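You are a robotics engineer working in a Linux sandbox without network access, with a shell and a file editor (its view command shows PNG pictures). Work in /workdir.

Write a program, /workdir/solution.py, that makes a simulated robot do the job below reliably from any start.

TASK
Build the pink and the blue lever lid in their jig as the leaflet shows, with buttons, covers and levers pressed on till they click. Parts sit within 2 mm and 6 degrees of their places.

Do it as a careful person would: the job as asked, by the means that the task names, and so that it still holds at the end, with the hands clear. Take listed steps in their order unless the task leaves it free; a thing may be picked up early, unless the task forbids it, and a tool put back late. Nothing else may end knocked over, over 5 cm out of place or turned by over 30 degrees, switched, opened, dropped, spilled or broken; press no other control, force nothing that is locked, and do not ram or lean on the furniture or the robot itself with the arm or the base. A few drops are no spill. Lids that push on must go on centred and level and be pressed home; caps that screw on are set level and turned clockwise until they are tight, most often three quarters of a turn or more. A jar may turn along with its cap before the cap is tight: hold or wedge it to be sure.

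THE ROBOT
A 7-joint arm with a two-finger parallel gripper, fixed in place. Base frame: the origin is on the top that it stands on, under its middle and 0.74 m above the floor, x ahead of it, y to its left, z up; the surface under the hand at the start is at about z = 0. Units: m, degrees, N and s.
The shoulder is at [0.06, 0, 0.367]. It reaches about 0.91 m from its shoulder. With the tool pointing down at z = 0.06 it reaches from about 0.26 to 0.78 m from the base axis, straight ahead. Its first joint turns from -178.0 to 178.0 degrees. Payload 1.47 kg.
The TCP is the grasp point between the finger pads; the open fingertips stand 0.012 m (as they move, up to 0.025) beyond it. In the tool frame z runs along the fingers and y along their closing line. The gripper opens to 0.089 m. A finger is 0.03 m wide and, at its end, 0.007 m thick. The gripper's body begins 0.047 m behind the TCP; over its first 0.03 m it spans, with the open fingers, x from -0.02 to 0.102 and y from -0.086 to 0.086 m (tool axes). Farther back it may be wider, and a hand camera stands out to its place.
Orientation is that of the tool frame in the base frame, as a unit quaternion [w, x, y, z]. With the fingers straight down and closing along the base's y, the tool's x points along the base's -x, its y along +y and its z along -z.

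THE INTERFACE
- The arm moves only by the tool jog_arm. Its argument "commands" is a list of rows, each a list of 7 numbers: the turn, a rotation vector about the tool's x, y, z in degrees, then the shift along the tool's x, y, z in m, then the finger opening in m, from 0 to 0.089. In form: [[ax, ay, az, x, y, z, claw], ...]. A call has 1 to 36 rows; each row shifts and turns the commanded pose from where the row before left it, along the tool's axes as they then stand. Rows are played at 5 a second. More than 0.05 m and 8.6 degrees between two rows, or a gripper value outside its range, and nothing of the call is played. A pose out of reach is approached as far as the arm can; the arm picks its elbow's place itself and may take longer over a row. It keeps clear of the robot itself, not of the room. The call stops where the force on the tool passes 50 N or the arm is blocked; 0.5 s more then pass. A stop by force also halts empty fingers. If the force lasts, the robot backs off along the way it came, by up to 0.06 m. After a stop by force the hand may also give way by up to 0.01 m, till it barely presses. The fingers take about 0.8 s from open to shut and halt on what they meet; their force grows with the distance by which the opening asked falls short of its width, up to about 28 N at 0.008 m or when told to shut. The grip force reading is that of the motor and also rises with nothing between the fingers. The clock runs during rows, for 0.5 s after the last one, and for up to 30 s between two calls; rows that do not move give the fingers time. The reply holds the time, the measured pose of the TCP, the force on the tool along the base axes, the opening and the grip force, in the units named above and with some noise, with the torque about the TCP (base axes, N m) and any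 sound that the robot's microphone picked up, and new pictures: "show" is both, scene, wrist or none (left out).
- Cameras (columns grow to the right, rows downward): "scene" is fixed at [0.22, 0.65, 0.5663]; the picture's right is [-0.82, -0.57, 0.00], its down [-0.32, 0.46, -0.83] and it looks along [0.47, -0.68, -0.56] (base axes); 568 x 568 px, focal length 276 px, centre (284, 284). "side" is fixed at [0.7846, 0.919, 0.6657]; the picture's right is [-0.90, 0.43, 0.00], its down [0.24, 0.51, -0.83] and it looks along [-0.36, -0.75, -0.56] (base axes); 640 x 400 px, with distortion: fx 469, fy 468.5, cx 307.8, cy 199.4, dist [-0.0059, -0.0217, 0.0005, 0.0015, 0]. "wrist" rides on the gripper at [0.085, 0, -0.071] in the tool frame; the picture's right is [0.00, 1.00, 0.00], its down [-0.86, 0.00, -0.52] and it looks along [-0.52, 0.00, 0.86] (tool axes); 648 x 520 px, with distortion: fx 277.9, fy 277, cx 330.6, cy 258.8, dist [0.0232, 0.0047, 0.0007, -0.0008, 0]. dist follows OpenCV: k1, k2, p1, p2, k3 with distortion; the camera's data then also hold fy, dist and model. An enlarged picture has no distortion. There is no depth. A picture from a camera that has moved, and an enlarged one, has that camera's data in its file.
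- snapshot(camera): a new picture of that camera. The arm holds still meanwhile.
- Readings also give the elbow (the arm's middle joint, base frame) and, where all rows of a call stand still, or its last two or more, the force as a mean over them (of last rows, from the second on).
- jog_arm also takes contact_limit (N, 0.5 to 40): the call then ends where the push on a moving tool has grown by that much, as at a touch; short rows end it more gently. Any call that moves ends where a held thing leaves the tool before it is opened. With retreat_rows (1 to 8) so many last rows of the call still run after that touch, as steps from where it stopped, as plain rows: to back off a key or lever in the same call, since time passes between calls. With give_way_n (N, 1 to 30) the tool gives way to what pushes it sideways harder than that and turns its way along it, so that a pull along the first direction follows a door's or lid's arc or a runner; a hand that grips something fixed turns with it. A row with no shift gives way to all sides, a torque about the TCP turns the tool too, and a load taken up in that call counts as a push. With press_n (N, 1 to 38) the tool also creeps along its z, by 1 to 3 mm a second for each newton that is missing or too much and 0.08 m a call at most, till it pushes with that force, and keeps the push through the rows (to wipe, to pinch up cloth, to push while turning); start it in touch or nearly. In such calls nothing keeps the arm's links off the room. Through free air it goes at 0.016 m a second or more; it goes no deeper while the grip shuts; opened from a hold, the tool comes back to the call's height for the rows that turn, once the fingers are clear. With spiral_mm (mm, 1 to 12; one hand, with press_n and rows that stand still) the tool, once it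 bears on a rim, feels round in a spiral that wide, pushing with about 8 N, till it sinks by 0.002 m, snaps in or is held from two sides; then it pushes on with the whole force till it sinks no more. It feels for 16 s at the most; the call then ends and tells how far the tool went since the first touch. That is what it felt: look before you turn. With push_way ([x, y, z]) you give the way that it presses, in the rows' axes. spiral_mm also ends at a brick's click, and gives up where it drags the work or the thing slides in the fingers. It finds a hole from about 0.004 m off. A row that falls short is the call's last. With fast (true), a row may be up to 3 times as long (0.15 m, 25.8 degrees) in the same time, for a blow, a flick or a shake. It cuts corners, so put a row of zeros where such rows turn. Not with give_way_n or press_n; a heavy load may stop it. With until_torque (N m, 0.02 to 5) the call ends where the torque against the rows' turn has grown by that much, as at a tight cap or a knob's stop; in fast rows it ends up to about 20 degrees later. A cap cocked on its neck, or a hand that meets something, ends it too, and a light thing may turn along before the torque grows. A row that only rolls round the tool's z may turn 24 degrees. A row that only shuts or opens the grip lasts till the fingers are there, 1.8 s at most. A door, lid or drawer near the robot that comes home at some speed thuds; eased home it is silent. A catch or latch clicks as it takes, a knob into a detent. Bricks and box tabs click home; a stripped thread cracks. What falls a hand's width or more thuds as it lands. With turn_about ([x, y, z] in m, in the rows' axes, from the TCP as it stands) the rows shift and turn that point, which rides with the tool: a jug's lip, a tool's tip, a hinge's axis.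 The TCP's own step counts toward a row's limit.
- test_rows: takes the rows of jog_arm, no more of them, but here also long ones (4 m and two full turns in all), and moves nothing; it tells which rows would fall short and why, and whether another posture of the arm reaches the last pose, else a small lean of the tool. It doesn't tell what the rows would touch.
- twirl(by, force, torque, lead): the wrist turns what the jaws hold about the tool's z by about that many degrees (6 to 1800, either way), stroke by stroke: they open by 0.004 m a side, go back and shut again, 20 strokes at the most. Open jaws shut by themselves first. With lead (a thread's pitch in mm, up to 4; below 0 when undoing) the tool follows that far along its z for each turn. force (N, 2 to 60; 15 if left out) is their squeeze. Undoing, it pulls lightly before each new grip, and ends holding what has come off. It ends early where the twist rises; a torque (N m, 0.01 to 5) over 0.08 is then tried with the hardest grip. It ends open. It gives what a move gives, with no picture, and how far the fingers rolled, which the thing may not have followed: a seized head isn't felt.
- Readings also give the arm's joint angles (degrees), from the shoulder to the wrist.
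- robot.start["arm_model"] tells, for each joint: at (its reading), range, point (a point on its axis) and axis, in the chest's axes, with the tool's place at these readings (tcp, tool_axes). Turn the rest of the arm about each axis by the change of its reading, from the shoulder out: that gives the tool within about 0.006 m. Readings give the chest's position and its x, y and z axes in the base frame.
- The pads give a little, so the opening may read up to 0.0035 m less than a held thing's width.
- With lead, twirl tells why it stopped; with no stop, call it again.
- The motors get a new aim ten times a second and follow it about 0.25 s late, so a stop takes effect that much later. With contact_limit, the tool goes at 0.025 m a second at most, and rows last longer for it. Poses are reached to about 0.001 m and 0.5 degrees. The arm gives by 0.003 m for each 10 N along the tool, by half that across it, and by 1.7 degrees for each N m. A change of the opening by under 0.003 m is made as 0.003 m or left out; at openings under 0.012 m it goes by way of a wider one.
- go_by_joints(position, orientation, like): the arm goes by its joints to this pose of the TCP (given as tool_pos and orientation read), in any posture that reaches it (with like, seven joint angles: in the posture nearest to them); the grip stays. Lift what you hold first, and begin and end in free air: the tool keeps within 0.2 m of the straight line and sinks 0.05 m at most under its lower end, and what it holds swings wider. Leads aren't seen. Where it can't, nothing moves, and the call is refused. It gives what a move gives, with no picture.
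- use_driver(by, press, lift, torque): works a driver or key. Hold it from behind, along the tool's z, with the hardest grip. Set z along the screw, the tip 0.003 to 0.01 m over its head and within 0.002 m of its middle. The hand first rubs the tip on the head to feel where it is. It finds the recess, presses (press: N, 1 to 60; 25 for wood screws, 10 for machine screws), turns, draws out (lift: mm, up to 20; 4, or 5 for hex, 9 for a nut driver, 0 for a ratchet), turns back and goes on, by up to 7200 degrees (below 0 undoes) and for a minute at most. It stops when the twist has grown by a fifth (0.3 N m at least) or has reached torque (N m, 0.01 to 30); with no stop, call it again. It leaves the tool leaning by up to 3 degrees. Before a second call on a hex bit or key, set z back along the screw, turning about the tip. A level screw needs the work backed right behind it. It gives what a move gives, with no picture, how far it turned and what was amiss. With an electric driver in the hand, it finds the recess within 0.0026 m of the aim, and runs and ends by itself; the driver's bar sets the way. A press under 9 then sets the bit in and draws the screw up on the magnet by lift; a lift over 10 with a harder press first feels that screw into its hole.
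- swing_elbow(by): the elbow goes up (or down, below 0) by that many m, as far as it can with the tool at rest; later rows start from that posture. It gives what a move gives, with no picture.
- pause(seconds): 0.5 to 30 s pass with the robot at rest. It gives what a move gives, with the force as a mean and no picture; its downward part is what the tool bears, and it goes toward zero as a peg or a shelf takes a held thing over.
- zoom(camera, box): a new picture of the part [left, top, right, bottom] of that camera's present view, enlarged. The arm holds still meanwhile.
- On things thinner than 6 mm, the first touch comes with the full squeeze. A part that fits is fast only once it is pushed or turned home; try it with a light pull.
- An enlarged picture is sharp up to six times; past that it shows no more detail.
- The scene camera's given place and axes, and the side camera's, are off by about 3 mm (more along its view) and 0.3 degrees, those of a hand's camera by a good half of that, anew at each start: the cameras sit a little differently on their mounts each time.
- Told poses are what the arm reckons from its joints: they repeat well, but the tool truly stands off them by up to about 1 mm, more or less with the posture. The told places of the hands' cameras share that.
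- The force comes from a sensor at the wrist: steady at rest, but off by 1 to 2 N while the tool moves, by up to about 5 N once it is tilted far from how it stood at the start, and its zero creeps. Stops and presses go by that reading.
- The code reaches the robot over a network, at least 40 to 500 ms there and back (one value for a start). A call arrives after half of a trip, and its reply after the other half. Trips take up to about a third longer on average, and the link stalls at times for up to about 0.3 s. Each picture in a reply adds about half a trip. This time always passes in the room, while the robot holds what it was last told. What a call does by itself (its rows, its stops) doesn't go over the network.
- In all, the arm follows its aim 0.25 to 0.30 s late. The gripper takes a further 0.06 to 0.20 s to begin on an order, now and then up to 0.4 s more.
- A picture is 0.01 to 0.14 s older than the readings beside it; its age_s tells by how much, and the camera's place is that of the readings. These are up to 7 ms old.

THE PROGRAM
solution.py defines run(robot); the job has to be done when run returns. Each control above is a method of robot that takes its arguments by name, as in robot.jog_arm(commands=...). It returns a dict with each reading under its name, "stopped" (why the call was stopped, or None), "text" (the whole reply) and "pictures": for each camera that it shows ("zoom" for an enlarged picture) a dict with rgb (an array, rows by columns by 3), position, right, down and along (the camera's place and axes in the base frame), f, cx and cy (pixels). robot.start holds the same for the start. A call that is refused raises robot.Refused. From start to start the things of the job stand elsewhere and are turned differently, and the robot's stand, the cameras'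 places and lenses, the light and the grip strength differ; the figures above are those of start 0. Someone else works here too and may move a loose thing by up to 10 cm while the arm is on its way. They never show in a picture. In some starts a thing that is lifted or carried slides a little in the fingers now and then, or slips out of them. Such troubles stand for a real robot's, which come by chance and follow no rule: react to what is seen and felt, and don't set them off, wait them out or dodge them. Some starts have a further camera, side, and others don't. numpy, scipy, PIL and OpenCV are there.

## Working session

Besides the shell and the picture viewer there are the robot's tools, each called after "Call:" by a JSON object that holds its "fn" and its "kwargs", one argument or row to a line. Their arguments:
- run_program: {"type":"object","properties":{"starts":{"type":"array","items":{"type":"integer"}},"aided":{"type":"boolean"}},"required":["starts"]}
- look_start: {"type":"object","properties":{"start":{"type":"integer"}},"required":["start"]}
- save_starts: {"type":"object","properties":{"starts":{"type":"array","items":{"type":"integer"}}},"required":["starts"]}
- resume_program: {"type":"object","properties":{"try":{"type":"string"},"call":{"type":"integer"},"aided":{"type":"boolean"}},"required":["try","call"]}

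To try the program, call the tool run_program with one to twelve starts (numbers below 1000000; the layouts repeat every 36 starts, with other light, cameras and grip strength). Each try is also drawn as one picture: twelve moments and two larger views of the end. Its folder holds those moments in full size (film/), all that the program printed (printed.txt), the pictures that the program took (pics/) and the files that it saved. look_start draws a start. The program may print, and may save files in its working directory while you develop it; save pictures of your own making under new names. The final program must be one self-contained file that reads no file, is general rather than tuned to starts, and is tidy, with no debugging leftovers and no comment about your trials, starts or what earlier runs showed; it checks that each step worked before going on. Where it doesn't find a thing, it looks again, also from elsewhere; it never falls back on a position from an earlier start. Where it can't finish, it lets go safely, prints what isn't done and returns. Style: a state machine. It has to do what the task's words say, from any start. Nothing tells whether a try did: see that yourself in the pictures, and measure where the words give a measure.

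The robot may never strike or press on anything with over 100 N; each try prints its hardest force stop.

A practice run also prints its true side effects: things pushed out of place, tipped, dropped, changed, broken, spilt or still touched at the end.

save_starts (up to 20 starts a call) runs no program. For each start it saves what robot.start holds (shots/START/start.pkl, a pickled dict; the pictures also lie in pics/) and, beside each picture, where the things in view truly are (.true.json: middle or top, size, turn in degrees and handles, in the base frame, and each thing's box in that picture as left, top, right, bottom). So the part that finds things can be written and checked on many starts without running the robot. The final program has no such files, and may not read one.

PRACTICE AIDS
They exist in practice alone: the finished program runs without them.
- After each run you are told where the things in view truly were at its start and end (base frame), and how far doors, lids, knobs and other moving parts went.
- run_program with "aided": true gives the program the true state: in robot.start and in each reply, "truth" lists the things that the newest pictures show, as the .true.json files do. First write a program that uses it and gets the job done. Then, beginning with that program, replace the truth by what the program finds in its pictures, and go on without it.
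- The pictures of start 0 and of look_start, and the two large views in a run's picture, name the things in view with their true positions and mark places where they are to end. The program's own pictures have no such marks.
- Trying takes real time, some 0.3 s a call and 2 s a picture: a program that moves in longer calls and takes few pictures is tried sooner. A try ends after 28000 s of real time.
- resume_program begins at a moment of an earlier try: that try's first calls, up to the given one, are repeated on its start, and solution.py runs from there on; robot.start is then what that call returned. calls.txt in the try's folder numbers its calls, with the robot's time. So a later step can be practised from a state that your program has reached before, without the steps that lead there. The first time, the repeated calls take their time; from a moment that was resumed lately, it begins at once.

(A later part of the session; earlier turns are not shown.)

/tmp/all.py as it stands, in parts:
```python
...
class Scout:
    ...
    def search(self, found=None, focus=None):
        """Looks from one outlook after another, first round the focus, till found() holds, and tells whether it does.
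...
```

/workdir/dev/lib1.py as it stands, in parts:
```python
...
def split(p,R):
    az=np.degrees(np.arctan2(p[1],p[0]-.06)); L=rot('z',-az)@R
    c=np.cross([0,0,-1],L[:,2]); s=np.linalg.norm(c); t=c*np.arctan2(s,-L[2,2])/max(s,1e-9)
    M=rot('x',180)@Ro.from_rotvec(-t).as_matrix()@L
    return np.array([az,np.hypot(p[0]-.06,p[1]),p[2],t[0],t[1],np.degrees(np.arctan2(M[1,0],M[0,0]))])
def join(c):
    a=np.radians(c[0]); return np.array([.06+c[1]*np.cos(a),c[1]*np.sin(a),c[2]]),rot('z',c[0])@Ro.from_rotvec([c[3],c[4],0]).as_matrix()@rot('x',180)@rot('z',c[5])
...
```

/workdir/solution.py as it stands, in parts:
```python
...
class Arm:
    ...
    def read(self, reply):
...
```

```bash
cd /workdir/runs; for r in 142 143 147 149; do echo == $r; n=$(grep -n "STATE choose cover pink" 083_start$r/log.txt | head -1 | cut -d: -f1); tail -n +$n 083_start$r/log.txt | grep -E "^STATE (verify)|^base cover|^hook|^insert|straightened|leaned|seated|pressed|TROUBLE|^last" | cut -c1-130; done; grep -A4 "STATE verify spring blue" 083_start143/log.txt | cut -c1-100
```

```text
== 142
insert 0 height 39.2 off [-0.2 -0.   0.7 -0.1  0.1  0.1]
STATE verify cover pink 582 s call 304
seated [-0.4  0.5  0.3  0.3  0.2 -0. ] 0.60 580
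pressed 1 force 16.7 [ 0.4 -0.1 -0.4]
insert 0 height 39.3 off [ 0.5  0.5  0.8 -0.1 -0.  -0.2]
STATE verify cover blue 641 s call 338
seated [ 0.6  0.2  0.3 -0.2 -0.1  0.1] 0.67 570
pressed 1 force -0.4 [-0.3  0.2 -1.2]
base cover [-0.6  0.4  0. ] [ 0.   0.  -0.6] 0.52
hook at 2.6 [-1.4  0.7  3.6]
insert 0 height 65.2 off [-1.3 -0.6  4.  -0.1  0.1 -0.1]
base cover [-1.1  0.2  0. ] [ 0.   0.  -2.4] 0.50
hook at 8.7 [-0.2 -0.1  9.7]
insert 1 height 75.2 off [ 0.5 -0.1 14.   0.1  7.9  0. ]
base cover [ 0.4 -0.3  0. ] [ 0.   0.  -0.3] 0.52
hook at 0.4 [-1.2  0.2  1.4]
insert 2 height 61.6 off [-0.5  0.2  0.4  0.1 -0.   0. ]
straightened -3.269937245608361 0.017231302525686942 None [ 0.9 -0.1 -0.1]
leaned [-0.8 -0.5  1.  -0.2 -1.1  0.2] 376.1073570566827
STATE verify lever pink 716 s call 391
seated [-0.2 -0.  -0.1 -0.1 -6.   0.9] 0.55 262
pressed 0 force 35.4 [ 0.8  0.4 -0.9]
TROUBLE it did not click 
STATE verify lever pink 761 s call 413
seated [ 1.7  0.7 -0.8  0.2 -6.3  0.8] 0.56 231
pressed 1 force 26.5 [ 0.5  1.2 -0.7]
base cover [-0.3  0.6  0. ] [ 0.   0.  -0.2] 0.54
hook at 7.8 [-1.3 -0.7  8.8]
insert 0 height 74.2 off [-0.6 -0.9 13.   0.2  7.9  0.2]
base cover [ 0.1 -0.   0. ] [ 0.   0.  -0.1] 0.54
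hook at 0.5 [-0.3  0.1  1.5]
insert 1 height 61.2 off [ 0.1 -0.3 -0.   0.1  0.1 -0.1]
leaned [-1.1 -0.5 -2.4 -0.  -6.9 -0.1] 266.1808541180607
STATE verify lever blue 834 s call 461
seated [ 0.2 -0.7  0.1 -0.1 -1.  -0.1] 0.50 229
pressed 1 force 23.7 [-0.3  1.2 -0.9]
last pink cover [-0.4  0.1 38.5  0.   0.   0.2] 0.54
last pink lever [-19.7  -0.5  61.2   0.    0.   -0. ] 0.49
last blue cover [-0.9  0.  38.5  0.   0.   0.6] 0.58
last blue lever [-20.4  -0.1  61.2   0.    0.   -1. ] 0.58
== 143
insert 0 height 39.4 off [ 0.9  1.   0.9  0.2  0.  -0. ]
STATE verify cover pink 601 s call 344
seated [0.4 0.4 0.7 0.2 0.1 0.3] 0.56 550
pressed 1 force 25.0 [-0.8 -0.1 -0.2]
insert 0 height 40.8 off [ 0.3  0.8  2.3 -0.1 -0.1 -0.1]
STATE verify cover blue 659 s call 378
seated [-0.6  0.9  0.9 -0.3  0.3 -0.1] 0.40 584
pressed 0 force 35.7 [ 0.6  0.  -1.4]
TROUBLE it did not click 
STATE verify cover blue 714 s call 399
seated [ 0.  -0.5  0.5  0.   0.   0.8] 0.61 592
pressed 1 force 19.7 [ 0.6  0.3 -0.2]
base cover [-0.  -0.6  0. ] [ 0.   0.  -0.4] 0.54
hook at 1.1 [-0.1  0.1  2.1]
insert 0 height 63.0 off [-0.7 -0.6  1.8 -0.   0.2 -0. ]
leaned [-0.1 -0.8 -0.4 -0.1 -7.3 -0. ] 443.2270324390677
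STATE verify lever pink 800 s call 461
seated [-0.2 -0.2 -0.2  0.  -8.   0.4] 0.54 249
pressed 0 force 35.5 [ 0.8  0.5 -1. ]
TROUBLE it did not click 
STATE verify lever pink 848 s call 485
seated [ 0.9 -0.2 -1.   0.2 -4.6 -1. ] 0.50 268
pressed 1 force 26.4 [ 0.8  0.7 -0.7]
base cover [-1.2 -0.5  0. ] [ 0.   0.  -0.5] 0.51
hook at 0.5 [-0.7  0.3  1.5]
insert 0 height 61.6 off [-0.2  0.4  0.4 -0.   0.  -0.1]
leaned [-0.7  0.1 -2.   0.1 -7.   0. ] 337.4390277174246
STATE verify lever blue 917 s call 527
seated [ 1.6  0.9 -0.6 -0.1 -7.3 -0.5] 0.57 202
pressed 1 force 16.3 [ 1.3  1.1 -0.6]
last pink cover [-0.8 -0.8 38.5  0.   0.  -0.6] 0.55
last pink lever [-19.4  -1.   61.2   0.    0.   -1. ] 0.44
last blue cover [-0.1 -0.8 38.5  0.   0.   0.6] 0.59
last blue lever [-19.6  -0.5  61.2   0.    0.   -0.9] 0.60
== 147
insert 0 height 39.8 off [ 0.1  0.2  1.3 -0.   0.2 -0.2]
STATE verify cover pink 618 s call 323
seated [ 0.1  0.4  0.5  0.1  0.  -0.2] 0.61 580
pressed 1 force 23.4 [ 0.4 -0.3 -0.4]
insert 0 height 39.5 off [ 0.6  0.1  1.  -0.  -0.1  0.1]
STATE verify cover blue 670 s call 356
seated [ 0.2  0.4  0.6 -0.   0.   0.2] 0.65 586
pressed 1 force 14.3 [ 0.2  0.1 -0.4]
base cover [-0.2  0.2  0. ] [ 0.   0.  -0.2] 0.54
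hook at 0.1 [-0.9 -0.3  1.1]
insert 0 height 61.8 off [-0.5  0.1  0.6 -0.2 -0.1 -0.2]
leaned [-0.6 -0.2 -2.7 -0.2 -6.8 -0. ] 363.8859999685216
STATE verify lever pink 721 s call 391
seated [ 0.5  0.6  0.  -0.  -9.   0. ] 0.48 249
pressed 1 force 33.2 [ 1.2  0.6 -0.9]
base cover [-0.1  0.4  0. ] [0.  0.  0.3] 0.49
hook at 2.6 [-1.   0.1  3.6]
insert 0 height 62.3 off [-1.3  0.4  1.1  0.3  0.2  0.1]
leaned [-0.5 -0.1 -1.8  0.1 -7.  -0.1] 269.8866689788673
STATE verify lever blue 784 s call 434
seated [-0.1  0.2 -0.1 -0.1 -5.3 -3.1] 0.58 249
pressed 0 force 35.8 [ 0.7  0.3 -1.1]
TROUBLE it did not click 
STATE verify lever blue 819 s call 454
seated [ 1.4  1.3 -0.1 -0.  -7.1 -3.3] 0.54 261
pressed 1 force 28.4 [ 0.4  1.1 -0.9]
last pink cover [-0.6 -0.3 38.5  0.   0.  -3.4] 0.52
last pink lever [-20.1   0.3  61.2   0.    0.   -3.3] 0.48
last blue cover [-0.5 -0.3 38.5  0.   0.  -1.3] 0.59
last blue lever [-20.1   0.5  61.2   0.    0.   -3.4] 0.60
== 149
insert 0 height 39.3 off [-0.3  0.   0.8  0.   0.   0.1]
STATE verify cover pink 738 s call 449
seated [-0.3 -0.2  0.4  0.1  0.   0.3] 0.59 560
pressed 1 force 15.8 [-0.1 -0.3 -0.6]
insert 0 height 39.5 off [-0.2 -0.1  1.  -0.2  0.   0.1]
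STATE verify cover blue 787 s call 477
seated [-1.  -0.4  0.5 -0.2  0.1  0.5] 0.53 560
pressed 1 force 23.9 [0.1 0.1 1.2]
base cover [0.1 0.2 0. ] [ 0.   0.  -0.5] 0.51
hook at 8.2 [-0.5  0.1  9.2]
insert 0 height 74.6 off [ 0.2  0.1 13.4  0.3  7.8  0. ]
base cover [-0.  -0.2  0. ] [ 0.   0.  -0.2] 0.52
hook at 0.2 [-0.9  0.5  1.2]
insert 1 height 61.8 off [-0.7  0.5  0.6  0.1  0.1  0.1]
leaned [-0.8 -0.2 -2.1 -0.1 -6.9  0. ] 284.3997302640696
STATE verify lever pink 848 s call 527
seated [-1.8  0.2 -0.2 -0.1 -5.6 -1.2] 0.47 261
pressed 1 force 29.1 [ 0.8  0.9 -0.9]
base cover [-0.1 -0.7  0. ] [ 0.   0.  -0.5] 0.47
hook at 7.8 [-1.5 -1.   8.8]
insert 0 height 74.4 off [-0.8 -0.9 13.2  0.   8.3 -0.2]
base cover [ 0.9 -0.5  0. ] [0.  0.  0.3] 0.43
hook at 0.0 [-0.4  0.5  1. ]
insert 1 height 60.2 off [-0.3 -0.1 -1.  -0.  -0.3  0.1]
leaned [-0.4 -0.2 -4.2 -0.1 -7.1 -0.1] 255.4623102883297
STATE verify lever blue 939 s call 599
seated [ 1.9 -1.3 -0.4 -0.  -6.8 -0.1] 0.63 199
pressed 1 force 10.1 [ 2.6  2.5 -1.9]
last pink cover [-1.2 -0.  38.5  0.   0.  -0.9] 0.49
last pink lever [-21.    0.8  61.2   0.    0.   -0.7] 0.44
last blue cover [-1.1 -0.7 38.5  0.   0.   4.8] 0.64
last blue lever [-20.8  -2.3  61.2   0.    0.    3.4] 0.53
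STATE verify spring blue 479 s call 260
   t423.3 [  56.   367.3  119.5   -0.7    0.6 -116.3] J [ 56.   7.   0. 150.  -2.  24. 118.] F [-0.1
   view 49
seated [ 0.9 -1.2 -0.2  0.3  0.1  0. ] 0.52 103
STATE next_step spring blue 481 s call 262
```

```bash
cd /workdir/runs; grep -H "^last .* lever" 06[3-9]_start*/log.txt 07*_start*/log.txt 08*_start*/log.txt | python3 -c "
import sys,re
r=[]
for l in sys.stdin:
    v=[float(x) for x in re.search(r'\[(.*)\]',l).group(1).split()]
    r.append((abs(v[5]),l.split('/')[0],l.split()[1]))
r.sort(reverse=True); print(len(r)); print(r[:14])"; n=$(grep -n "STATE press lever blue" 083_start149/log.txt | head -1 | cut -d: -f1); tail -n +$n 083_start149/log.txt | head -24 | cut -c1-120;  n=$(grep -n "STATE press lever pink" 083_start147/log.txt | head -1 | cut -d: -f1); tail -n +$n 083_start147/log.txt | head -24 | cut -c1-120
```

```text
118
[(3.7, '064_start114', 'blue'), (3.4, '083_start149', 'blue'), (3.4, '083_start147', 'blue'), (3.3, '083_start147', 'pink'), (2.8, '083_start146', 'pink'), (2.8, '063_start100', 'pink'), (2.4, '073_start120', 'pink'), (2.0, '077_start135', 'blue'), (1.8, '063_start118', 'pink'), (1.8, '063_start104', 'pink'), (1.8, '063_start102', 'pink'), (1.7, '063_start104', 'blue'), (1.6, '083_start150', 'blue'), (1.6, '073_start122', 'pink')]
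STATE press lever blue 940 s call 601
   t854.0 [ 20.3 179.8 134.9  24.   11.4 -64.4] J [  1. -17.   0. 172.  26.  48.  24.] F [ 0.8 -0.4  0.5] g0.0   
   t855.7 [  4.2 201.3 135.  -10.5  12.3  40.9] J [ 10. -18.   2. 171. -13.  41. -23.] F [ 0.8 -0.6  0.6] g0.0   
   t856.5 [  4.3 201.6 112.7 -10.5  12.3  40.9] J [  8. -11.   2. 171. -15.  35. -21.] F [ 0.9 -0.4  0.8] g0.0   
   t858.7 [  4.2 201.2  94.2 -10.6  12.2  41. ] J [  7.  -5.   2. 171. -19.  29. -18.] F [ 0.6 -0.7  1.5] g0.0  stopped 
   t859.5 [  4.2 201.3  94.  -10.6  12.1  41. ] J [  7.  -5.   2. 171. -19.  29. -18.] F [ 0.1 -1.2  3.6] g0.0   
   t860.3 [  4.1 201.4  93.8 -10.6  12.1  41. ] J [  7.  -5.   2. 171. -19.  29. -18.] F [-0.8 -1.5  7.2] g0.0   
   t861.1 [  4.2 201.5  93.5 -10.6  12.1  41. ] J [  7.  -5.   2. 171. -19.  29. -18.] F [-2.3 -1.8 11.7] g0.0   
   t861.9 [  4.4 205.2  93.3 -10.4  11.8  40.6] J [  7.  -4.   2. 170. -19.  28. -18.] F [ 4.  -2.8 10.9] g0.0 snap  
pressed 1 force 10.1 [ 2.6  2.5 -1.9]
   t862.9 [  4.3 201.  126.9 -10.5  12.1  40.8] J [  9. -16.   2. 171. -13.  39. -22.] F [ 1.3 -0.2 -0.2] g0.0   
STATE next_step lever blue 953 s call 610
STATE finish 953 s call 610
   t864.1 [  4.3 200.9 187.8 -10.6  11.8  40.9] J [ 11. -31.   2. 169. -10.  56. -26.] F [ 0.7 -0.5  0.5] g88.9   
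   t865.4 [ 13.3 232.1 182.8   0.1   0.   43.9] J [ 17. -36.  -6. 174.  -5.  41. -41.] F [ 0.3 -0.8  0.2] g88.9   
   t866.5 [ 13.4 232.8 183.    0.3  -0.1  43.8] J [ 17. -36.  -6. 174.  -5.  41. -41.] F [ 0.6 -0.4  0.4] g88.9   
   view 103
   t868.8 [ 19.  230.5 183.1  -0.3  -0.  -31.5] J [ 18. -36.   1. 175.   1.  42.  31.] F [ 0.4 -0.4  0.5] g88.9   
   t869.9 [ 19.  230.6 183.1  -0.3  -0.  -31.4] J [ 18. -36.   1. 175.   1.  42.  31.] F [ 0.4 -0.4  0.6] g88.9   
   view 104
last pink cover [-1.2 -0.  38.5  0.   0.  -0.9] 0.49
last pink lever [-21.    0.8  61.2   0.    0.   -0.7] 0.44
last blue cover [-1.1 -0.7 38.5  0.   0.   4.8] 0.64
last blue lever [-20.8  -2.3  61.2   0.    0.    3.4] 0.53
STATE press lever pink 722 s call 393
   t569.2 [ 16.9 365.9 132.8  -2.   -1.  -61.8] J [ 29.   4. -11. 152.  -3.  24.  65.] F [-0.1  0.5  0.5] g0.0   
   t572.0 [  9.7 394.3 133.6  -0.1   0.1  35.3] J [ 10.   8.  -0. 145.  -0.  27. -35.] F [0.  0.6 0.8] g0.0   
   t572.8 [  9.7 394.3 109.1  -0.1   0.1  35. ] J [ 10.  12.  -0. 145.  -0.  23. -35.] F [0.  0.3 0.7] g0.0   
   t575.1 [  9.7 395.   91.4  -0.1   0.1  35.1] J [ 10.  16.  -0. 144.  -0.  20. -35.] F [-0.3  0.6  1.8] g0.0  stopped 
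   t575.9 [  9.7 395.2  91.2  -0.2   0.1  35.1] J [ 10.  16.  -0. 144.  -0.  20. -34.] F [-0.4  0.5  3.3] g0.0   
   t576.8 [  9.7 395.3  91.1  -0.3  -0.1  35.1] J [ 10.  16.  -0. 144.  -1.  20. -34.] F [-0.7  0.3  7.4] g0.0   
   t577.6 [  9.7 395.4  91.   -0.3  -0.1  35.1] J [ 10.  16.  -0. 144.  -1.  19. -34.] F [-1.5  0.1  9.8] g0.0   
   t578.5 [  9.7 395.4  90.9  -0.3  -0.1  35.1] J [ 10.  16.  -0. 144.  -1.  19. -34.] F [-2.4  0.  12.4] g0.0   
   t579.3 [  9.7 395.4  90.6  -0.3  -0.1  35.1] J [ 10.  16.  -0. 144.  -1.  19. -34.] F [-3.6 -0.3 14.9] g0.0   
   t580.1 [  9.7 395.6  90.6  -0.3  -0.2  35.1] J [ 10.  16.  -0. 144.  -1.  19. -34.] F [-3.6  0.4 17. ] g0.0   
   t581.0 [  9.7 395.5  90.5  -0.1  -0.4  35.2] J [ 10.  16.   0. 145.  -0.  19. -35.] F [-4.4 -0.9 21.4] g0.0   
   t581.8 [  9.7 395.5  90.4  -0.1  -0.4  35.1] J [ 10.  16.   0. 145.  -0.  19. -35.] F [-5.5 -0.9 24. ] g0.0   
   t582.6 [  9.7 395.4  90.3  -0.1  -0.6  35. ] J [ 10.  16.   0. 145.  -0.  19. -35.] F [-4.2 -0.9 25. ] g0.0   
   t583.5 [  9.7 395.3  90.2  -0.   -0.8  35. ] J [ 10.  16.   0. 145.  -0.  18. -35.] F [-4.  -0.1 26.8] g0.0   
   t584.3 [  9.7 395.4  90.2  -0.1  -0.7  35. ] J [ 10.  16.   0. 145.  -0.  18. -35.] F [-4.6 -0.3 29.3] g0.0   
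   t585.2 [  9.7 395.6  89.9  -0.1  -0.2  35. ] J [ 10.  16.   0. 144.  -0.  19. -35.] F [-6.2 -0.5 33.9] g0.0 snap  
pressed 1 force 33.2 [ 1.2  0.6 -0.9]
   t586.2 [  9.7 393.7 123.4   0.   -0.1  35.1] J [  9.  10.   0. 145.   0.  25. -35.] F [-0.3  0.6  0.6] g0.0   
STATE next_step lever pink 749 s call 410
STATE choose lever blue 749 s call 410
plan lever [ 342.6 -345.3    0.3    7.6   -4.2  150.9] [-49.5 471.7  27.   -0.   -0.   20.5] open 31.8 cost 1.4 True
STATE approach lever blue 750 s call 410
   t588.1 [  9.7 394.  123.5   0.1   0.   35.1] J [  9.  10.   0. 145.   0.  25. -35.] F [-0.3  0.6  0.6] g31.8   
```

```bash
cd /workdir/runs; f(){ n=$(grep -n "STATE choose $2" $1/log.txt | head -1 | cut -d: -f1); tail -n +$n $1/log.txt | awk '/STATE next_step/{exit} {print}' | grep -E "STATE|perched|TROUBLE|^plan|seen|follow|way|lies" | python3 -c "
import sys,re
k='$3'
for l in sys.stdin:
    if 'seen' in l[:7]:
        items=[i for i in l[7:].split(';') if k in i]
        if not items: continue
        l='  seen '+';'.join(items)+'\n'
    print(l.rstrip()[:190])
" | head -${4:-40}; }; f 083_start147 "button blue" button 30; echo; f 083_start148 "valve blue" valve 36; echo; f 083_start149 "button blue" button 36
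```

```text
STATE choose button blue 492 s call 247
STATE inspect button blue 495 s call 247
  seen button red [844.8  65.3   0.    0.    0.    0. ] (212, 0.94, 0.87, 0.6) w2.6
STATE choose button blue 500 s call 251
TROUBLE the hand cannot get at it
STATE recover button blue 503 s call 251
STATE choose button blue 504 s call 252
  seen  button red [844.8  65.5   0.    0.    0.    0. ] (227, 0.93, 1.0, 0.69) w1.8
plan button [844.8  65.5   0.    0.    0.    0. ] [  5.3 781.6  29.6 -41.8 -31.7 -52.8] open 28 cost 21.6 False
STATE approach button blue 512 s call 255
  seen button red [844.5  63.9   0.    0.    0.    0. ] (182, 0.89, 1.0, 0.69) w4.0
plan button [844.5  63.9   0.    0.    0.    0. ] [  5.2 781.1  29.6 -41.8 -31.8 -52.7] open 21 cost 24.0 False
STATE grasp button blue 520 s call 260
STATE set_down button blue 526 s call 264
  way Turnover(lean=np.int64(52), roll=0, tilt=np.int64(0), cost=np.float64(0.05454346866886427))
   t403.0 [ 11.3 595.4  29.7 -52.1   0.9 -90.9] J [ 33.  67.  -8.  74. -46.  68. 136.] F [0.  0.5 0.5] g13.7  stopped in row 9: the force on the tool changed by as much as was asked; the com
  seen button red [645.5 107.2   0.    0.    0.    0. ] (182, 0.9, 1.0, 0.7) w4.0
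STATE choose button blue 535 s call 272
plan button [645.5 107.2   0.    0.    0.    0. ] [  10.4  595.2   27.4    0.     0.  -100.4] open 28 cost 0.8 True
STATE approach button blue 535 s call 272
  seen button red [645.8 107.7  -0.    0.    0.    0. ] (187, 0.87, 1.0, 0.63) w4.0
plan button [645.8 107.7  -0.    0.    0.    0. ] [  10.4  595.7   27.4    0.     0.  -100.4] open 28 cost 0.0 True
STATE grasp button blue 540 s call 276
STATE carry button blue 545 s call 279
STATE line_up button blue 548 s call 281
STATE insert button blue 551 s call 283
   t428.9 [  -1.1  308.6   78.1   -0.4    0.3 -103.9] J [  1.   9.  -2. 161.  -0.  10. 104.] F [-0.2  1.   2.1] g13.7  stopped in row 7: the force on the tool changed by as much as was asked
STATE release button blue 559 s call 289
STATE verify button blue 560 s call 291
STATE press button blue 562 s call 293

STATE choose valve blue 276 s call 80
plan valve [ 105.4 -164.2    0.     0.     0.     0. ] [-75.2 174.3  51.6   5.9  12.7 -24.8] open 21 cost 5.1 True
STATE approach valve blue 277 s call 80
  follow [ 106.2 -162.9    0.     0.     0.    -0. ] 0.02
TROUBLE it is no longer where it was
STATE recover valve blue 284 s call 85
STATE choose valve blue 285 s call 86
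  seen valve pale [137.2 -82.8   0.    0.    0.    0. ] (1110, 0.95, 0.94, 0.58) w3.0
plan valve [137.2 -82.8   0.    0.    0.    0. ] [-41.7 124.4  43.3 -13.3  14.9  41.7] open 21 cost 18.2 True
STATE approach valve blue 339 s call 97
  seen valve pale [137.  -84.1   0.    0.    0.    0. ] (798, 0.97, 0.89, 0.58) w2.8
plan valve [137.  -84.1   0.    0.    0.    0. ] [-46.4 116.1  30.4 -27.5  26.2  46.4] open 49 cost 28.7 False
  seen valve pale [130.9 -84.3   0.    0.    0.    0. ] (408, 0.86, 0.68, 0.28) w1.3
STATE choose valve blue 405 s call 105
TROUBLE the hand cannot get at it
STATE recover valve blue 452 s call 105
STATE search_jig valve blue 463 s call 106
STATE choose valve blue 475 s call 116
  seen  valve pale [137.8 -82.8   0.    0.    0.    0. ] (1086, 0.96, 0.96, 0.54) w1.3
plan valve [137.8 -82.8   0.    0.    0.    0. ] [-41.5 124.8  43.3 -13.3  15.   41.5] open 21 cost 17.2 True
STATE approach valve blue 513 s call 119
  seen valve pale [137.2 -84.1   0.    0.    0.    0. ] (795, 0.96, 0.89, 0.59) w2.8
plan valve [137.2 -84.1   0.    0.    0.    0. ] [-42.2 125.3  43.3 -13.4  14.8  42.2] open 21 cost 16.1 True
STATE grasp valve blue 550 s call 124
STATE carry valve blue 562 s call 128
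STATE line_up valve blue 565 s call 130
STATE insert valve blue 568 s call 132
   t379.3 [-46.1 301.9  55.1 -11.5  15.8  35.9] J [-38.  19.  -4. 147. -17.  32. -16.] F [-0.4  0.2  0.4] g6.8  stopped in row 10: the force on the tool changed by as much as was asked; the 
STATE release valve blue 573 s call 134
STATE verify valve blue 575 s call 136

STATE choose button blue 474 s call 260
STATE inspect button blue 474 s call 260
  seen button red [492.7 349.3   0.    0.    0.    0. ] (94, 0.87, 0.52, 0.36) w0.6 (old)
  follow [492.8 349.3   0.    0.    0.    0. ] 0.36
TROUBLE it is not where it seemed to be
STATE recover button blue 480 s call 266
STATE choose button blue 480 s call 267
  seen  button red [492.8 349.4   0.    0.    0.    0. ] (64, 0.63, 0.33, 0.69) w0.1
  seen  button red [492.2 349.9   0.    0.    0.    0. ] (86, 0.79, 0.51, 0.59) w0.2
  seen  button red [492.5 349.3   0.    0.    0.    0. ] (78, 0.67, 0.36, 0.43) w0.1
  seen  button red [492.6 348.5   0.    0.    0.    0. ] (54, 0.46, 0.26, 0.56) w0.0
  seen  button red [493.  348.9   0.    0.    0.    0. ] (81, 0.71, 0.44, 0.65) w0.1
STATE inspect button blue 621 s call 363
  seen button red [493.1 349.1   0.    0.    0.    0. ] (70, 0.69, 0.39, 0.36) w0.2 (old)
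  follow [493.1 349.1   0.    0.    0.    0. ] 0.36
TROUBLE it is not where it seemed to be
STATE recover button blue 627 s call 367
STATE search_jig button blue 627 s call 368
  perched [ 55.7   0.5  49.8   2.9   1.  -45. ] 3 0.52 322
STATE choose button blue 641 s call 378
plan lever [478.5 379.1   4.4  -8.2 -13.  -58.2] [ 44.  568.5  29.8 -13.7   3.1  77.3] open 31.8 cost 2.2 False
STATE approach button blue 641 s call 378
plan lever [478.9 378.6   8.3  -9.4 -12.6 -58.1] [ 44.4 569.3  31.5 -13.6   3.2  76.9] open 31.8 cost 1.6 False
STATE grasp button blue 651 s call 387
STATE set_down button blue 656 s call 391
  way Turnover(lean=np.float64(0.885967064129314), roll=0, tilt=0, cost=0)
   t588.8 [ 53.3 590.4  32.2   0.9  -0.1  88.7] J [ 43.  50.  12.  96. -14.  35. -80.] F [ 1.1 -0.1  1.3] g17.9  stopped in row 8: the force on the tool changed by as much as was asked; the 
STATE choose button blue 666 s call 401
  seen  button red [493.2 348.8   0.    0.    0.    0. ] (200, 0.93, 1.0, 0.71) w1.4
plan button [493.2 348.8   0.    0.    0.    0. ] [ 39.1 556.6  30.3  13.8  -2.2  80.9] open 28 cost 4.5 True
STATE approach button blue 672 s call 405
  seen button red [493.  349.2   0.    0.    0.    0. ] (176, 0.88, 1.0, 0.7) w4.0
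plan button [493.  349.2   0.    0.    0.    0. ] [ 39.2 556.8  30.3  13.8  -2.2  80.8] open 28 cost 4.2 True
STATE grasp button blue 677 s call 410
STATE carry button blue 681 s call 413
STATE line_up button blue 685 s call 415
```

```bash
cd /workdir/dev; ls; cat build.py; wc -l src/*.py
```

```text
against.py
build.py
buttons.pkl
dbg.py
dv.py
e1.py
e2.py
e3.py
e4.py
e5.py
e6.py
ed.py
falses.py
heldre.py
heldstat.py
jd.py
jigs.pkl
leaf.py
leaf2.py
leaflets.pkl
lg.sh
lib0.py
lib1.py
lv.py
meas.py
mk_spring.py
mont.py
p1.py
p2.py
p3.py
p4.py
p5.py
par.py
plan.py
reg.py
slips.py
slips2.py
smoke.py
spring_data.pkl
spring_rows.pkl
src
src_026
src_030
src_034
src_036
src_040
src_052
src_058
src_060
src_073
src_077
stat.py
survey_main.py
t1.py
t10.py
t11.py
t12.py
t13.py
t14.py
t15.py
t16.py
t17.py
t18.py
t19.py
t2.py
t20.py
t21.py
t3.py
t30.py
t31.py
t32.py
t33.pkl
t33.py
t34.py
t35.pkl
t35.py
t36.py
t37.py
t38.py
t39.py
t4.py
t40.py
t41.py
t42.py
t43.py
t44.pkl
t44.py
t45.py
t46.py
t47.pkl
t47.py
t48.py
t49.py
t5.py
t50.py
t51.py
t52.py
t53.py
t54.py
t55.py
t56.py
t57.py
t58.py
t59.py
t6.py
t60.py
t61.pkl
t61.py
t62.py
t63.py
t64.py
t65.py
t66.py
t67.py
t68.py
t7.py
t78.py
t8.py
t9.py
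tipb.py
tm.py
toss.py
truth.py
tt.py
tune.py
vv.py
x1.py
x2.py
x_drag.py
x_drop.py
x_flip.py
x_jigdata.py
x_jigdrop.py
x_press.py
x_seal.py
x_toss.py
x_touch.py
import sys,glob,base64
# build.py [final | extra.py ... | run call [steps] [extra.py]]
parts=[open(f).read() for f in sorted(glob.glob('/workdir/dev/src/*.py'))]
src='\n\n'.join(p.rstrip('\n')+'\n' for p in parts)
a=sys.argv[1:]
if a==['final']:
    src=''.join(l for l in src.splitlines(True) if not l.rstrip().endswith('#dbg'))
else:
    src+='\n'+open('/workdir/dev/dbg.py').read()
    if a and not a[0].endswith('.py'):
        f=sorted(glob.glob(f'/workdir/runs/{a[0]}/st/{int(a[1]):03d}_*.pkl'),key=__import__('os').path.getmtime)[0]; print(f)
        src+=f'''
def resumed(robot):
    job,name=restore(robot,_b64.b64decode({base64.b64encode(open(f,'rb').read())!r}),{int(a[1])})
    job.steps=job.steps[:{a[2] if a[2:] and a[2].isdigit() else 99}]
    job.troubles=0
    if {bool(a[2:] and a[2].isdigit())}: Job.finish=lambda self: None
    return job,name
def run(robot):
    job,name=resumed(robot); job.run(getattr(job,name))
'''
    src+=''.join('\n'+open(f).read() for f in a if f.endswith('.py'))
compile(src,'solution.py','exec'); open('/workdir/solution.py','w').write(src)
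   209 src/a_geometry.py
   140 src/b_things.py
   241 src/c_vision.py
   224 src/d_arm.py
   318 src/e_finding.py
   163 src/f_moving.py
   152 src/g_scouting.py
   231 src/h_holding.py
   535 src/i_job.py
  2213 total
```

```bash
cd /workdir/dev; cp -r src src_083; python3 build.py final; wc /workdir/solution.py; sed -n 1,420p /workdir/solution.py
```

```text
  2195  13567 111743 /workdir/solution.py
"""Builds the pink and the blue lever lid in their jig.

Lengths are in millimetres and angles in degrees; poses are 4 x 4 matrices.
The program finds leaflet, jig and parts by fitting their shapes to pictures,
and works through the leaflet's steps with the state machine in class Job.
"""
from collections import namedtuple
from dataclasses import dataclass, field, replace
from functools import cached_property, lru_cache
from itertools import islice, product

import cv2
import numpy as np
from scipy.spatial.transform import Rotation

# ---------------------------------------------------------------- geometry

X, Y, Z = np.eye(3)
SAME = np.eye(4)
inverse = np.linalg.inv
norm = np.linalg.norm


def frame(at=(0, 0, 0), turn=(0, 0, 0)):
    """The pose at a place, turned by a rotation vector."""
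    pose = np.eye(4)
    pose[:3, :3] = cv2.Rodrigues(np.radians(np.array(turn, float)))[0]
    pose[:3, 3] = at
    return pose


def turned(axis, angle):
    return frame(turn=axis * angle)


def moved(pose, points):
    """The points, given in the axes of the pose, in the axes that the pose is given in."""
    return np.asarray(points) @ pose[:3, :3].T + pose[:3, 3]


def place_of(pose):
    return pose[..., :3, 3]


def turn_of(pose):
    return Rotation.from_matrix(pose[..., :3, :3]).as_rotvec(degrees=True)


def heading_of(vector):
    return np.degrees(np.arctan2(vector[..., 1], vector[..., 0]))


def tilt_of(pose):
    return np.degrees(np.arccos(np.clip(pose[2, 2], -1, 1)))


def wrapped(angle):
    return (angle + 180) % 360 - 180


def unit(vectors):
    return vectors / np.maximum(norm(vectors, axis=-1, keepdims=True), 1e-9)


def swing(start, end):
    """The shortest turn that takes one direction to another, as a rotation vector."""
    axis = np.cross(start, end)
    return unit(axis) * np.degrees(np.arctan2(norm(axis), np.dot(start, end)))


def compass(angles):
    """Level unit vectors with these headings."""
    angles = np.radians(angles)
    return np.stack([np.cos(angles), np.sin(angles), np.zeros_like(angles)], -1)


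def spaced(start, end, step):
    """Evenly spaced points between two ends, without the ends."""
    start, end = np.array(start, float), np.array(end, float)
    count = max(1, round(norm(end - start) / step))
    return start + np.outer((np.arange(count) + 0.5) / count, end - start)


def strokes(pairs, step):
    """Rows of (point, tangent) along straight lines."""
    rows = [np.empty((0, 6))]
    for start, end in pairs:
        points = spaced(start, end, step)
        rows.append(np.c_[points, np.tile(unit(np.subtract(end, start)), (len(points), 1))])
    return np.vstack(rows)


# ------------------------------------------------------------------ shapes

class Round:
    """A cylinder, or with another radius at its top a cone, about an upright axis."""

    def __init__(self, radius, bottom, top, top_radius=None, x=0, cut=False):
        self.radii = (radius, top_radius or radius)
        self.heights = (bottom, top)
        self.axis = X * x
        self.cut = cut
        rim = compass(np.arange(0, 360, 15))
        self.corners = np.vstack([self.axis + rim * r + Z * z for r, z in zip(self.radii, self.heights)])

    def distance(self, points):
        z = points[..., 2]
        wall = np.hypot(points[..., 0] - self.axis[0], points[..., 1]) - np.interp(z, self.heights, self.radii)
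        return np.maximum(wall, np.maximum(self.heights[0] - z, z - self.heights[1]))

    def edges(self, step):
        rows = []
        for radius, z in zip(self.radii, self.heights):
            angles = np.linspace(0, 360, max(16, round(2 * np.pi * radius / step)), endpoint=False)
            rows.append(np.c_[self.axis + compass(angles) * radius + Z * z, compass(angles + 90)])
        return np.vstack(rows)

    def limbs(self, eye, step):
        """The two lines along which the wall turns away from the eye."""
        toward = eye - self.axis
        if self.cut or self.radii[0] != self.radii[1] or norm(toward[:2]) <= self.radii[0]:
            return strokes([], step)
        aside = np.degrees(np.arccos(self.radii[0] / norm(toward[:2])))
        feet = self.axis + compass(heading_of(toward) + np.array([aside, -aside])) * self.radii[0]
        return strokes([(foot + Z * self.heights[0], foot + Z * self.heights[1]) for foot in feet], step)


class Prism:
    """A convex anticlockwise outline between two heights, all of it set in a pose."""

    def __init__(self, outline, bottom, top, pose=SAME, cut=False):
        flat = np.c_[outline, np.zeros(len(outline))]
        self.corners = moved(pose, np.vstack([flat + Z * bottom, flat + Z * top]))
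        outward = np.vstack([unit(np.cross(np.roll(flat, -1, 0) - flat, Z)), -Z, Z])
        self.normals = outward @ pose[:3, :3].T
        self.offsets = (self.corners @ self.normals.T).max(0)
        self.cut = cut

    def distance(self, points):
        return (points @ self.normals.T - self.offsets).max(-1)

    def edges(self, step):
        low, high = np.split(self.corners, 2)
        return strokes([*zip(low, np.roll(low, 1, 0)), *zip(high, np.roll(high, 1, 0)), *zip(low, high)], step)

    def limbs(self, eye, step):
        return strokes([], step)


def box(x, y, z, cut=False):
    x, y = sorted(x), sorted(y)
    return Prism([(x[0], y[0]), (x[1], y[0]), (x[1], y[1]), (x[0], y[1])], *z, cut=cut)


class Shape:
    """Pieces that are added or cut away in their order, and marks: further lines to be seen."""

    def __init__(self, pieces, step=1.5, marks=None):
        self.pieces, self.step = pieces, step
        self.marks = strokes([], step) if marks is None else marks
        self.solids = [piece.corners for piece in pieces if not piece.cut]
        self.corners = np.vstack(self.solids)
        self.bounds = box(*zip(self.corners.min(0), self.corners.max(0)))
        self.middle = self.bounds.corners.mean(0)
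        self.radius = norm(self.corners - self.middle, axis=1).max()

    def distance(self, points):
        """About how far the points are outside the shape; below zero inside."""
        result = np.full(points.shape[:-1], np.inf)
        for piece in self.pieces:
            distance = piece.distance(points)
            result = np.maximum(result, -distance) if piece.cut else np.minimum(result, distance)
        return result

    def filled(self, lines):
        """The share of a small ring round each line's point that lies in the material."""
        first = unit(np.cross(lines[:, 3:], [0.31, 0.53, 0.79]))
        second = np.cross(lines[:, 3:], first)
        ring = 0.2 * compass(np.arange(0, 360, 12))
        points = lines[:, None, :3] + ring[:, :1] * first[:, None] + ring[:, 1:2] * second[:, None]
        return (self.distance(points) < 0).mean(1)

    @cached_property
    def edges(self):
        lines = np.vstack([piece.edges(self.step) for piece in self.pieces])
        lines = lines[np.unique(lines[:, :3].round(2) + 0.0, axis=0, return_index=True)[1]]
        share = self.filled(lines)
        creased = (abs(share - 0.5) > 0.08) & (abs(share - 0.5) < 0.45)
        return np.vstack([lines[creased], self.marks])

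    def lines(self, eye):
        limbs = np.vstack([piece.limbs(eye, self.step) for piece in self.pieces])
        return np.vstack([self.edges, limbs[abs(self.filled(limbs) - 0.5) < 0.1]])

    def hides(self, points, eye):
        """Which of the points the shape hides from the eye (all in the shape's axes)."""
        rays = unit(eye - points)
        nearest = ((self.middle - points) * rays).sum(1)
        travelled = np.maximum(nearest - self.radius, 0.6)
        hidden = np.zeros(len(points), bool)
        active = np.flatnonzero(norm(points + rays * nearest[:, None] - self.middle, axis=1) < self.radius)
        while len(active):
            distance = self.distance(points[active] + rays[active] * travelled[active, None])
            hidden[active] = distance < -0.12
            travelled[active] += np.maximum(distance, 0.5)
            active = active[~hidden[active] & (travelled[active] < nearest[active] + self.radius)]
        return hidden


def label_marks(x):
    corners = [(x - 25, 39, 12.2), (x + 25, 39, 12.2), (x + 25, 53, 12.2), (x - 25, 53, 12.2)]
    return strokes(zip(corners, np.roll(corners, 1, 0)), 3)


def nest_pieces(x):
    return [Round(36, 11, 26, x=x), Round(26.2, 20, 60, x=x, cut=True), Round(26.2, 24.5, 26, 27.7, x=x, cut=True),
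            Round(18.2, 12, 60, x=x, cut=True), Round(18.2, 19, 20, 19.2, x=x, cut=True)]


JIG = Shape([box((-99, 99), (-44, 54), (0, 12)), box((-123, 123), (-12, 12), (0, 4)),
             *nest_pieces(55), *nest_pieces(-55)], 3, np.vstack([label_marks(55), label_marks(-55)]))
LABELS_AND_SCREWS = Shape([*(box((x - 26, x + 26), (38, 54), (11.5, 12.5)) for x in (55, -55)),
                           *(Round(6, 4, 8, x=x) for x in (111, -111))])

VALVE = Shape([Round(17.5, 0, 3.3), Round(3.5, 3.3, 45), Round(3.5, 45, 46, 2.5)])
SEAL = Shape([Round(17, 0, 3), Round(7, 3, 11), Round(3.9, 0, 11, cut=True)])
STOPPER = Shape([Round(24, 0, 3.5, 25.5), Round(25.5, 3.5, 23), Round(25.5, 23, 24, 24.5),
                 Round(22.4, 13.3, 60, cut=True), Round(14, 0, 1.8, 13.6, cut=True),
                 Round(13.6, 1.8, 11.7, 3.9, cut=True), Round(3.9, 0, 13.3, cut=True)], 2)
BUTTON = Shape([Round(7, 0, 10), Round(7, 10, 11, 2), Round(3.7, 0, 8, cut=True), Round(4.4, 0, 0.7, 3.7, cut=True)], 1,
               Round(7, 7.75, 8.05).edges(1.5))
COVER = Shape([Round(30, 0, 26.8), Prism([(14.4, -7.6), (29, -7.6), (33.9, 0), (29, 7.6), (14.4, 7.6)], 18, 26.8),
               Round(30, 0, 18), box((-29, 14.4), (-7.6, 7.6), (18, 26.8), cut=True),
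               box((-31, -28), (-7.6, 7.6), (18, 28), cut=True), Round(9, 14, 18, cut=True),
               Round(22.4, 0, 14, cut=True), Round(26.7, 0, 4.6, 26, cut=True)], 2)
SLOT_ENDS = Shape([box((-40, 40), (-7, 7), (17, 28)), box((-12, 12), (-8, 8), (16, 29), cut=True)])
LEVER = Shape([box((-12.5, 33), (-7, 7), (0.4, 3.6)), box((29.2, 33), (-7, 7), (-5, 0.4)),
               Prism([(-12.5, -8.9), (-12.5, 8.9), (-28.4, 8.9), (-31.5, 7.6), (-32.8, 4.5), (-32.8, -4.5),
                      (-31.5, -7.6), (-28.4, -8.9)], 0.7, 8.5)])
SPRING = Shape([Round(5.8, 0, 15.7), Round(4.7, 0, 15.7, cut=True)], 0.8)
TURNS = np.linspace(0, 6, 150)
COIL = 5.1 * compass(360 * TURNS) + np.outer(np.interp(TURNS, (0, 1, 5, 6), (0.4, 1.65, 14.55, 15.8)), Z)
REST = Shape([box((-24.7, 24.7), (-15.5, 15.5), (0, 4)), box((-24.7, 24.7), (-4.7, 4.7), (4, 17.5))], 2)
LEAFLET = Shape([Prism([(-56, 264), (92, 0), (95, 0), (-54, 266)], -210, 210, frame(turn=np.full(3, 120 / np.sqrt(3)))),
                 box((-210, 210), (-97, 93), (0, 2))], 10)
WALLS = Shape([box((-900, 900), (-300, -105), (0, 1200)), box((-900, -650), (-105, 1200), (0, 1200)),
               box((650, 900), (-105, 1200), (0, 1200))])
BENCH = box((-620, 620), (-85, 660), (-10, 10))
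MID_BENCH = box((-540, 540), (-20, 560), (-10, 10))
TABLE = Shape([box((-1500, 1500), (-1500, 1500), (-100, 0))])
POLE = Shape([Round(32, 100, 1000)], 10)
STAND = Shape([box((-138, 139), (-131, 217), (69, 103)), Round(110, 0, 69), Round(63, 103, 290, x=60),
               Round(100, 290, 440, x=60)], 10)


@dataclass(eq=False)
class Kind:
    """A kind of thing: its colours, and the turns from upright in which it can lie on the bench."""
    name: str
    shape: Shape
    colours: tuple
    lies: tuple = ((0, 0, 0),)
    is_round: bool = True

    @property
    def rolls(self):
        return self.is_round and any(0 < lie[1] < 180 for lie in self.lies)


KINDS = {kind.name: kind for kind in (
    Kind("valve", VALVE, ("pale",), ((0, 0, 0), (0, 108, 0))),
    Kind("seal", SEAL, ("orange",), ((0, 0, 0), (0, 90, 0), (0, 180, 0))),
    Kind("stopper", STOPPER, ("pink", "blue"), ((0, 0, 0), (0, 90, 0), (0, 180, 0))),
    Kind("spring", SPRING, ("wire",), ((0, 0, 0), (0, 90, 0))),
    Kind("button", BUTTON, ("red",), ((0, 0, 0), (0, 90, 0), (0, 180, 0))),
    Kind("cover", COVER, ("pink", "blue"), ((0, 0, 0), (0, -90, 0), (0, 180, 0)), False),
    Kind("lever", LEVER, ("pale",), ((0, -5, 0), (90, 0, 0), (-90, 0, 0), (179.7, 0, -10)), False),
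    Kind("rest", REST, ("black",), is_round=False))}
JIG_KIND = Kind("jig", JIG, ("grey",), is_round=False)


@dataclass(eq=False)
class Thing:
    """Something in the room. The margin is the distance to keep from it, the weight how well it was seen.

    Its rivals are other ways to lie that fit the picture nearly as well. A perched part has fallen onto the jig.
    """
    name: str
    shape: Shape
    pose: np.ndarray
    margin: float = 1.5
    colour: str = ""
    weight: float = 0
    examined: bool = False
    perched: bool = False
    tints: list = field(default_factory=list)
    rivals: list = field(default_factory=list)

    @property
    def middle(self):
        return moved(self.pose, self.shape.middle)

    @property
    def corners(self):
        return moved(self.pose, self.shape.corners)

    def stands_over(self, point):
        footprint = cv2.convexHull(np.float32(self.corners[:, :2]))
        return cv2.pointPolygonTest(footprint, (float(point[0]), float(point[1])), True) > -3

    def overlaps(self, other):
        """Whether two sightings cannot both be true; a part may well lie on a rest."""
        alike = (self.name == "rest") == (other.name == "rest")
        return alike and (self.stands_over(other.middle) or other.stands_over(self.middle))


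def fingertip(gap):
    """How far the fingertips stand beyond the TCP at this opening."""
    return 12 + 55 * (np.sqrt(1 - (0.6448 - (89 - gap) / 110) ** 2) - 0.7644)


def hand_boxes(gap):
    """The hand as ranges of x, y and z in the tool's axes: first the two blades, then the rest."""
    half, tip = gap / 2, fingertip(gap)
    fingers = [((-x, x), sorted((side * (half + inner), side * (half + outer))), (tip - back, tip - front))
               for x, inner, outer, front, back in ((15, 0, 7, 0, 42), (9, 7, 12.5, 14, 42), (15, 3, 17, 42, 56),
                                                    (17, 3, 32, 55, 72))
               for side in (1, -1)]
    reach = 50 + 0.41 * gap
    return fingers + [((-21, 21), (-reach, reach), (-80, -47)), ((-38, 38), (-55, 55), (-150, -80)),
                      ((62, 104), (-22, 22), (-102, -52)), ((38, 80), (-15, 15), (-150, -95)),
                      ((-78, -38), (-28, 28), (-155, -85))]


@lru_cache(None)
def hand_shape(gap):
    return Shape([box(*ranges) for ranges in hand_boxes(gap)[:9]], 5)


@lru_cache(None)
def hand_balls(gap):
    """Rows of (x, y, z, radius) that cover the hand's surface."""
    rows = []
    for number, ranges in enumerate(hand_boxes(gap)):
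        step, radius = (5, 0) if number < 4 else (9, 1.5) if number < 8 else (18, 4)
        grid = np.array(list(product(*(np.linspace(a, b, int(np.ceil((b - a) / step)) + 1) for a, b in ranges))))
        skin = grid[box(*ranges).distance(grid) > -0.01]
        rows.append(np.c_[skin, np.full(len(skin), radius)])
    return np.vstack(rows)


# ---------------------------------------------------------------- pictures

CUBE = np.array(list(product((-1, 1), repeat=3)))


def painted(outlines, size):
    mask = np.zeros(tuple(size[::-1]), np.uint8)
    for outline in outlines:
        cv2.fillConvexPoly(mask, np.int32(outline.clip(-6e4, 6e4) * 8), 1, shift=3)
    return mask


def disc(radius):
    return cv2.getStructuringElement(cv2.MORPH_ELLIPSE, (2 * round(min(radius, 20)) + 1,) * 2)


class View:
    """A picture, freed of distortion, with its camera's pose and the screens that hide parts of it."""

    def __init__(self, picture, pose=None, screens=()):
        self.rgb = np.ascontiguousarray(picture["rgb"], np.uint8)
        self.size = np.array(self.rgb.shape[1::-1])
        self.focal = picture["f"]
        self.centre = np.array([picture["cx"], picture["cy"]]) - 0.5
        if "dist" in picture:
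            ideal = np.array([[self.focal, 0, self.centre[0]], [0, self.focal, self.centre[1]], [0, 0, 1]])
            lens = ideal * np.diag([0, picture["fy"] / self.focal - 1, 0]) + ideal
            self.rgb = cv2.undistort(self.rgb, lens, np.array(picture["dist"]), None, ideal)
        if pose is None:
            axes = np.column_stack([picture["right"], picture["down"], picture["along"]])
            pose = frame(np.array(picture["position"]) * 1000, Rotation.from_matrix(axes).as_rotvec(degrees=True))
        self.pose = pose
        self.screens = list(screens)

    @property
    def eye(self):
        return place_of(self.pose)

    def project(self, points):
        local = (np.asarray(points) - self.eye) @ self.pose[:3, :3]
        return self.centre + self.focal * local[..., :2] / np.maximum(local[..., 2:], 1)

    def on_level(self, pixels, height):
        """Where the rays through the pixels meet a level plane."""
        flat = (np.asarray(pixels) - self.centre) / self.focal
        rays = np.concatenate([flat, np.ones_like(flat[..., :1])], -1) @ self.pose[:3, :3].T
        return self.eye + rays * (height - self.eye[2]) / np.minimum(rays[..., 2:], -0.05)

    def scale(self, points):
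        """Pixels to the millimetre at the points."""
        return self.focal / np.maximum((np.asarray(points) - self.eye) @ self.pose[:3, 2], 1)

    @property
    def bench_scale(self):
        return self.scale(self.on_level(self.size / 2, 0))

    def frames(self, points):
        pixels = self.project(points)
        return ((pixels > 3) & (pixels < self.size - 4)).all(-1)

    def shows(self, points, screens=()):
        """Which points lie in the picture and behind none of the screens."""
        shown = self.frames(points)
        for screen in [*self.screens, *screens]:
            back = inverse(screen.pose)
            shown[shown] = ~screen.shape.hides(moved(back, points[shown]), moved(back, self.eye))
        return shown

    @cached_property
```

```bash
cd /workdir; grep -n "note(\|#dbg\|pickle\|open(\|truth" solution.py | head; awk 'length>120' solution.py | wc -l; python3 -c "
import ast,sys
src=open('solution.py').read(); ast.parse(src); print('ok')"; python3 -m pyflakes solution.py 2>&1 | head
```

```text
0
ok
python3.13: No module named pyflakes
```

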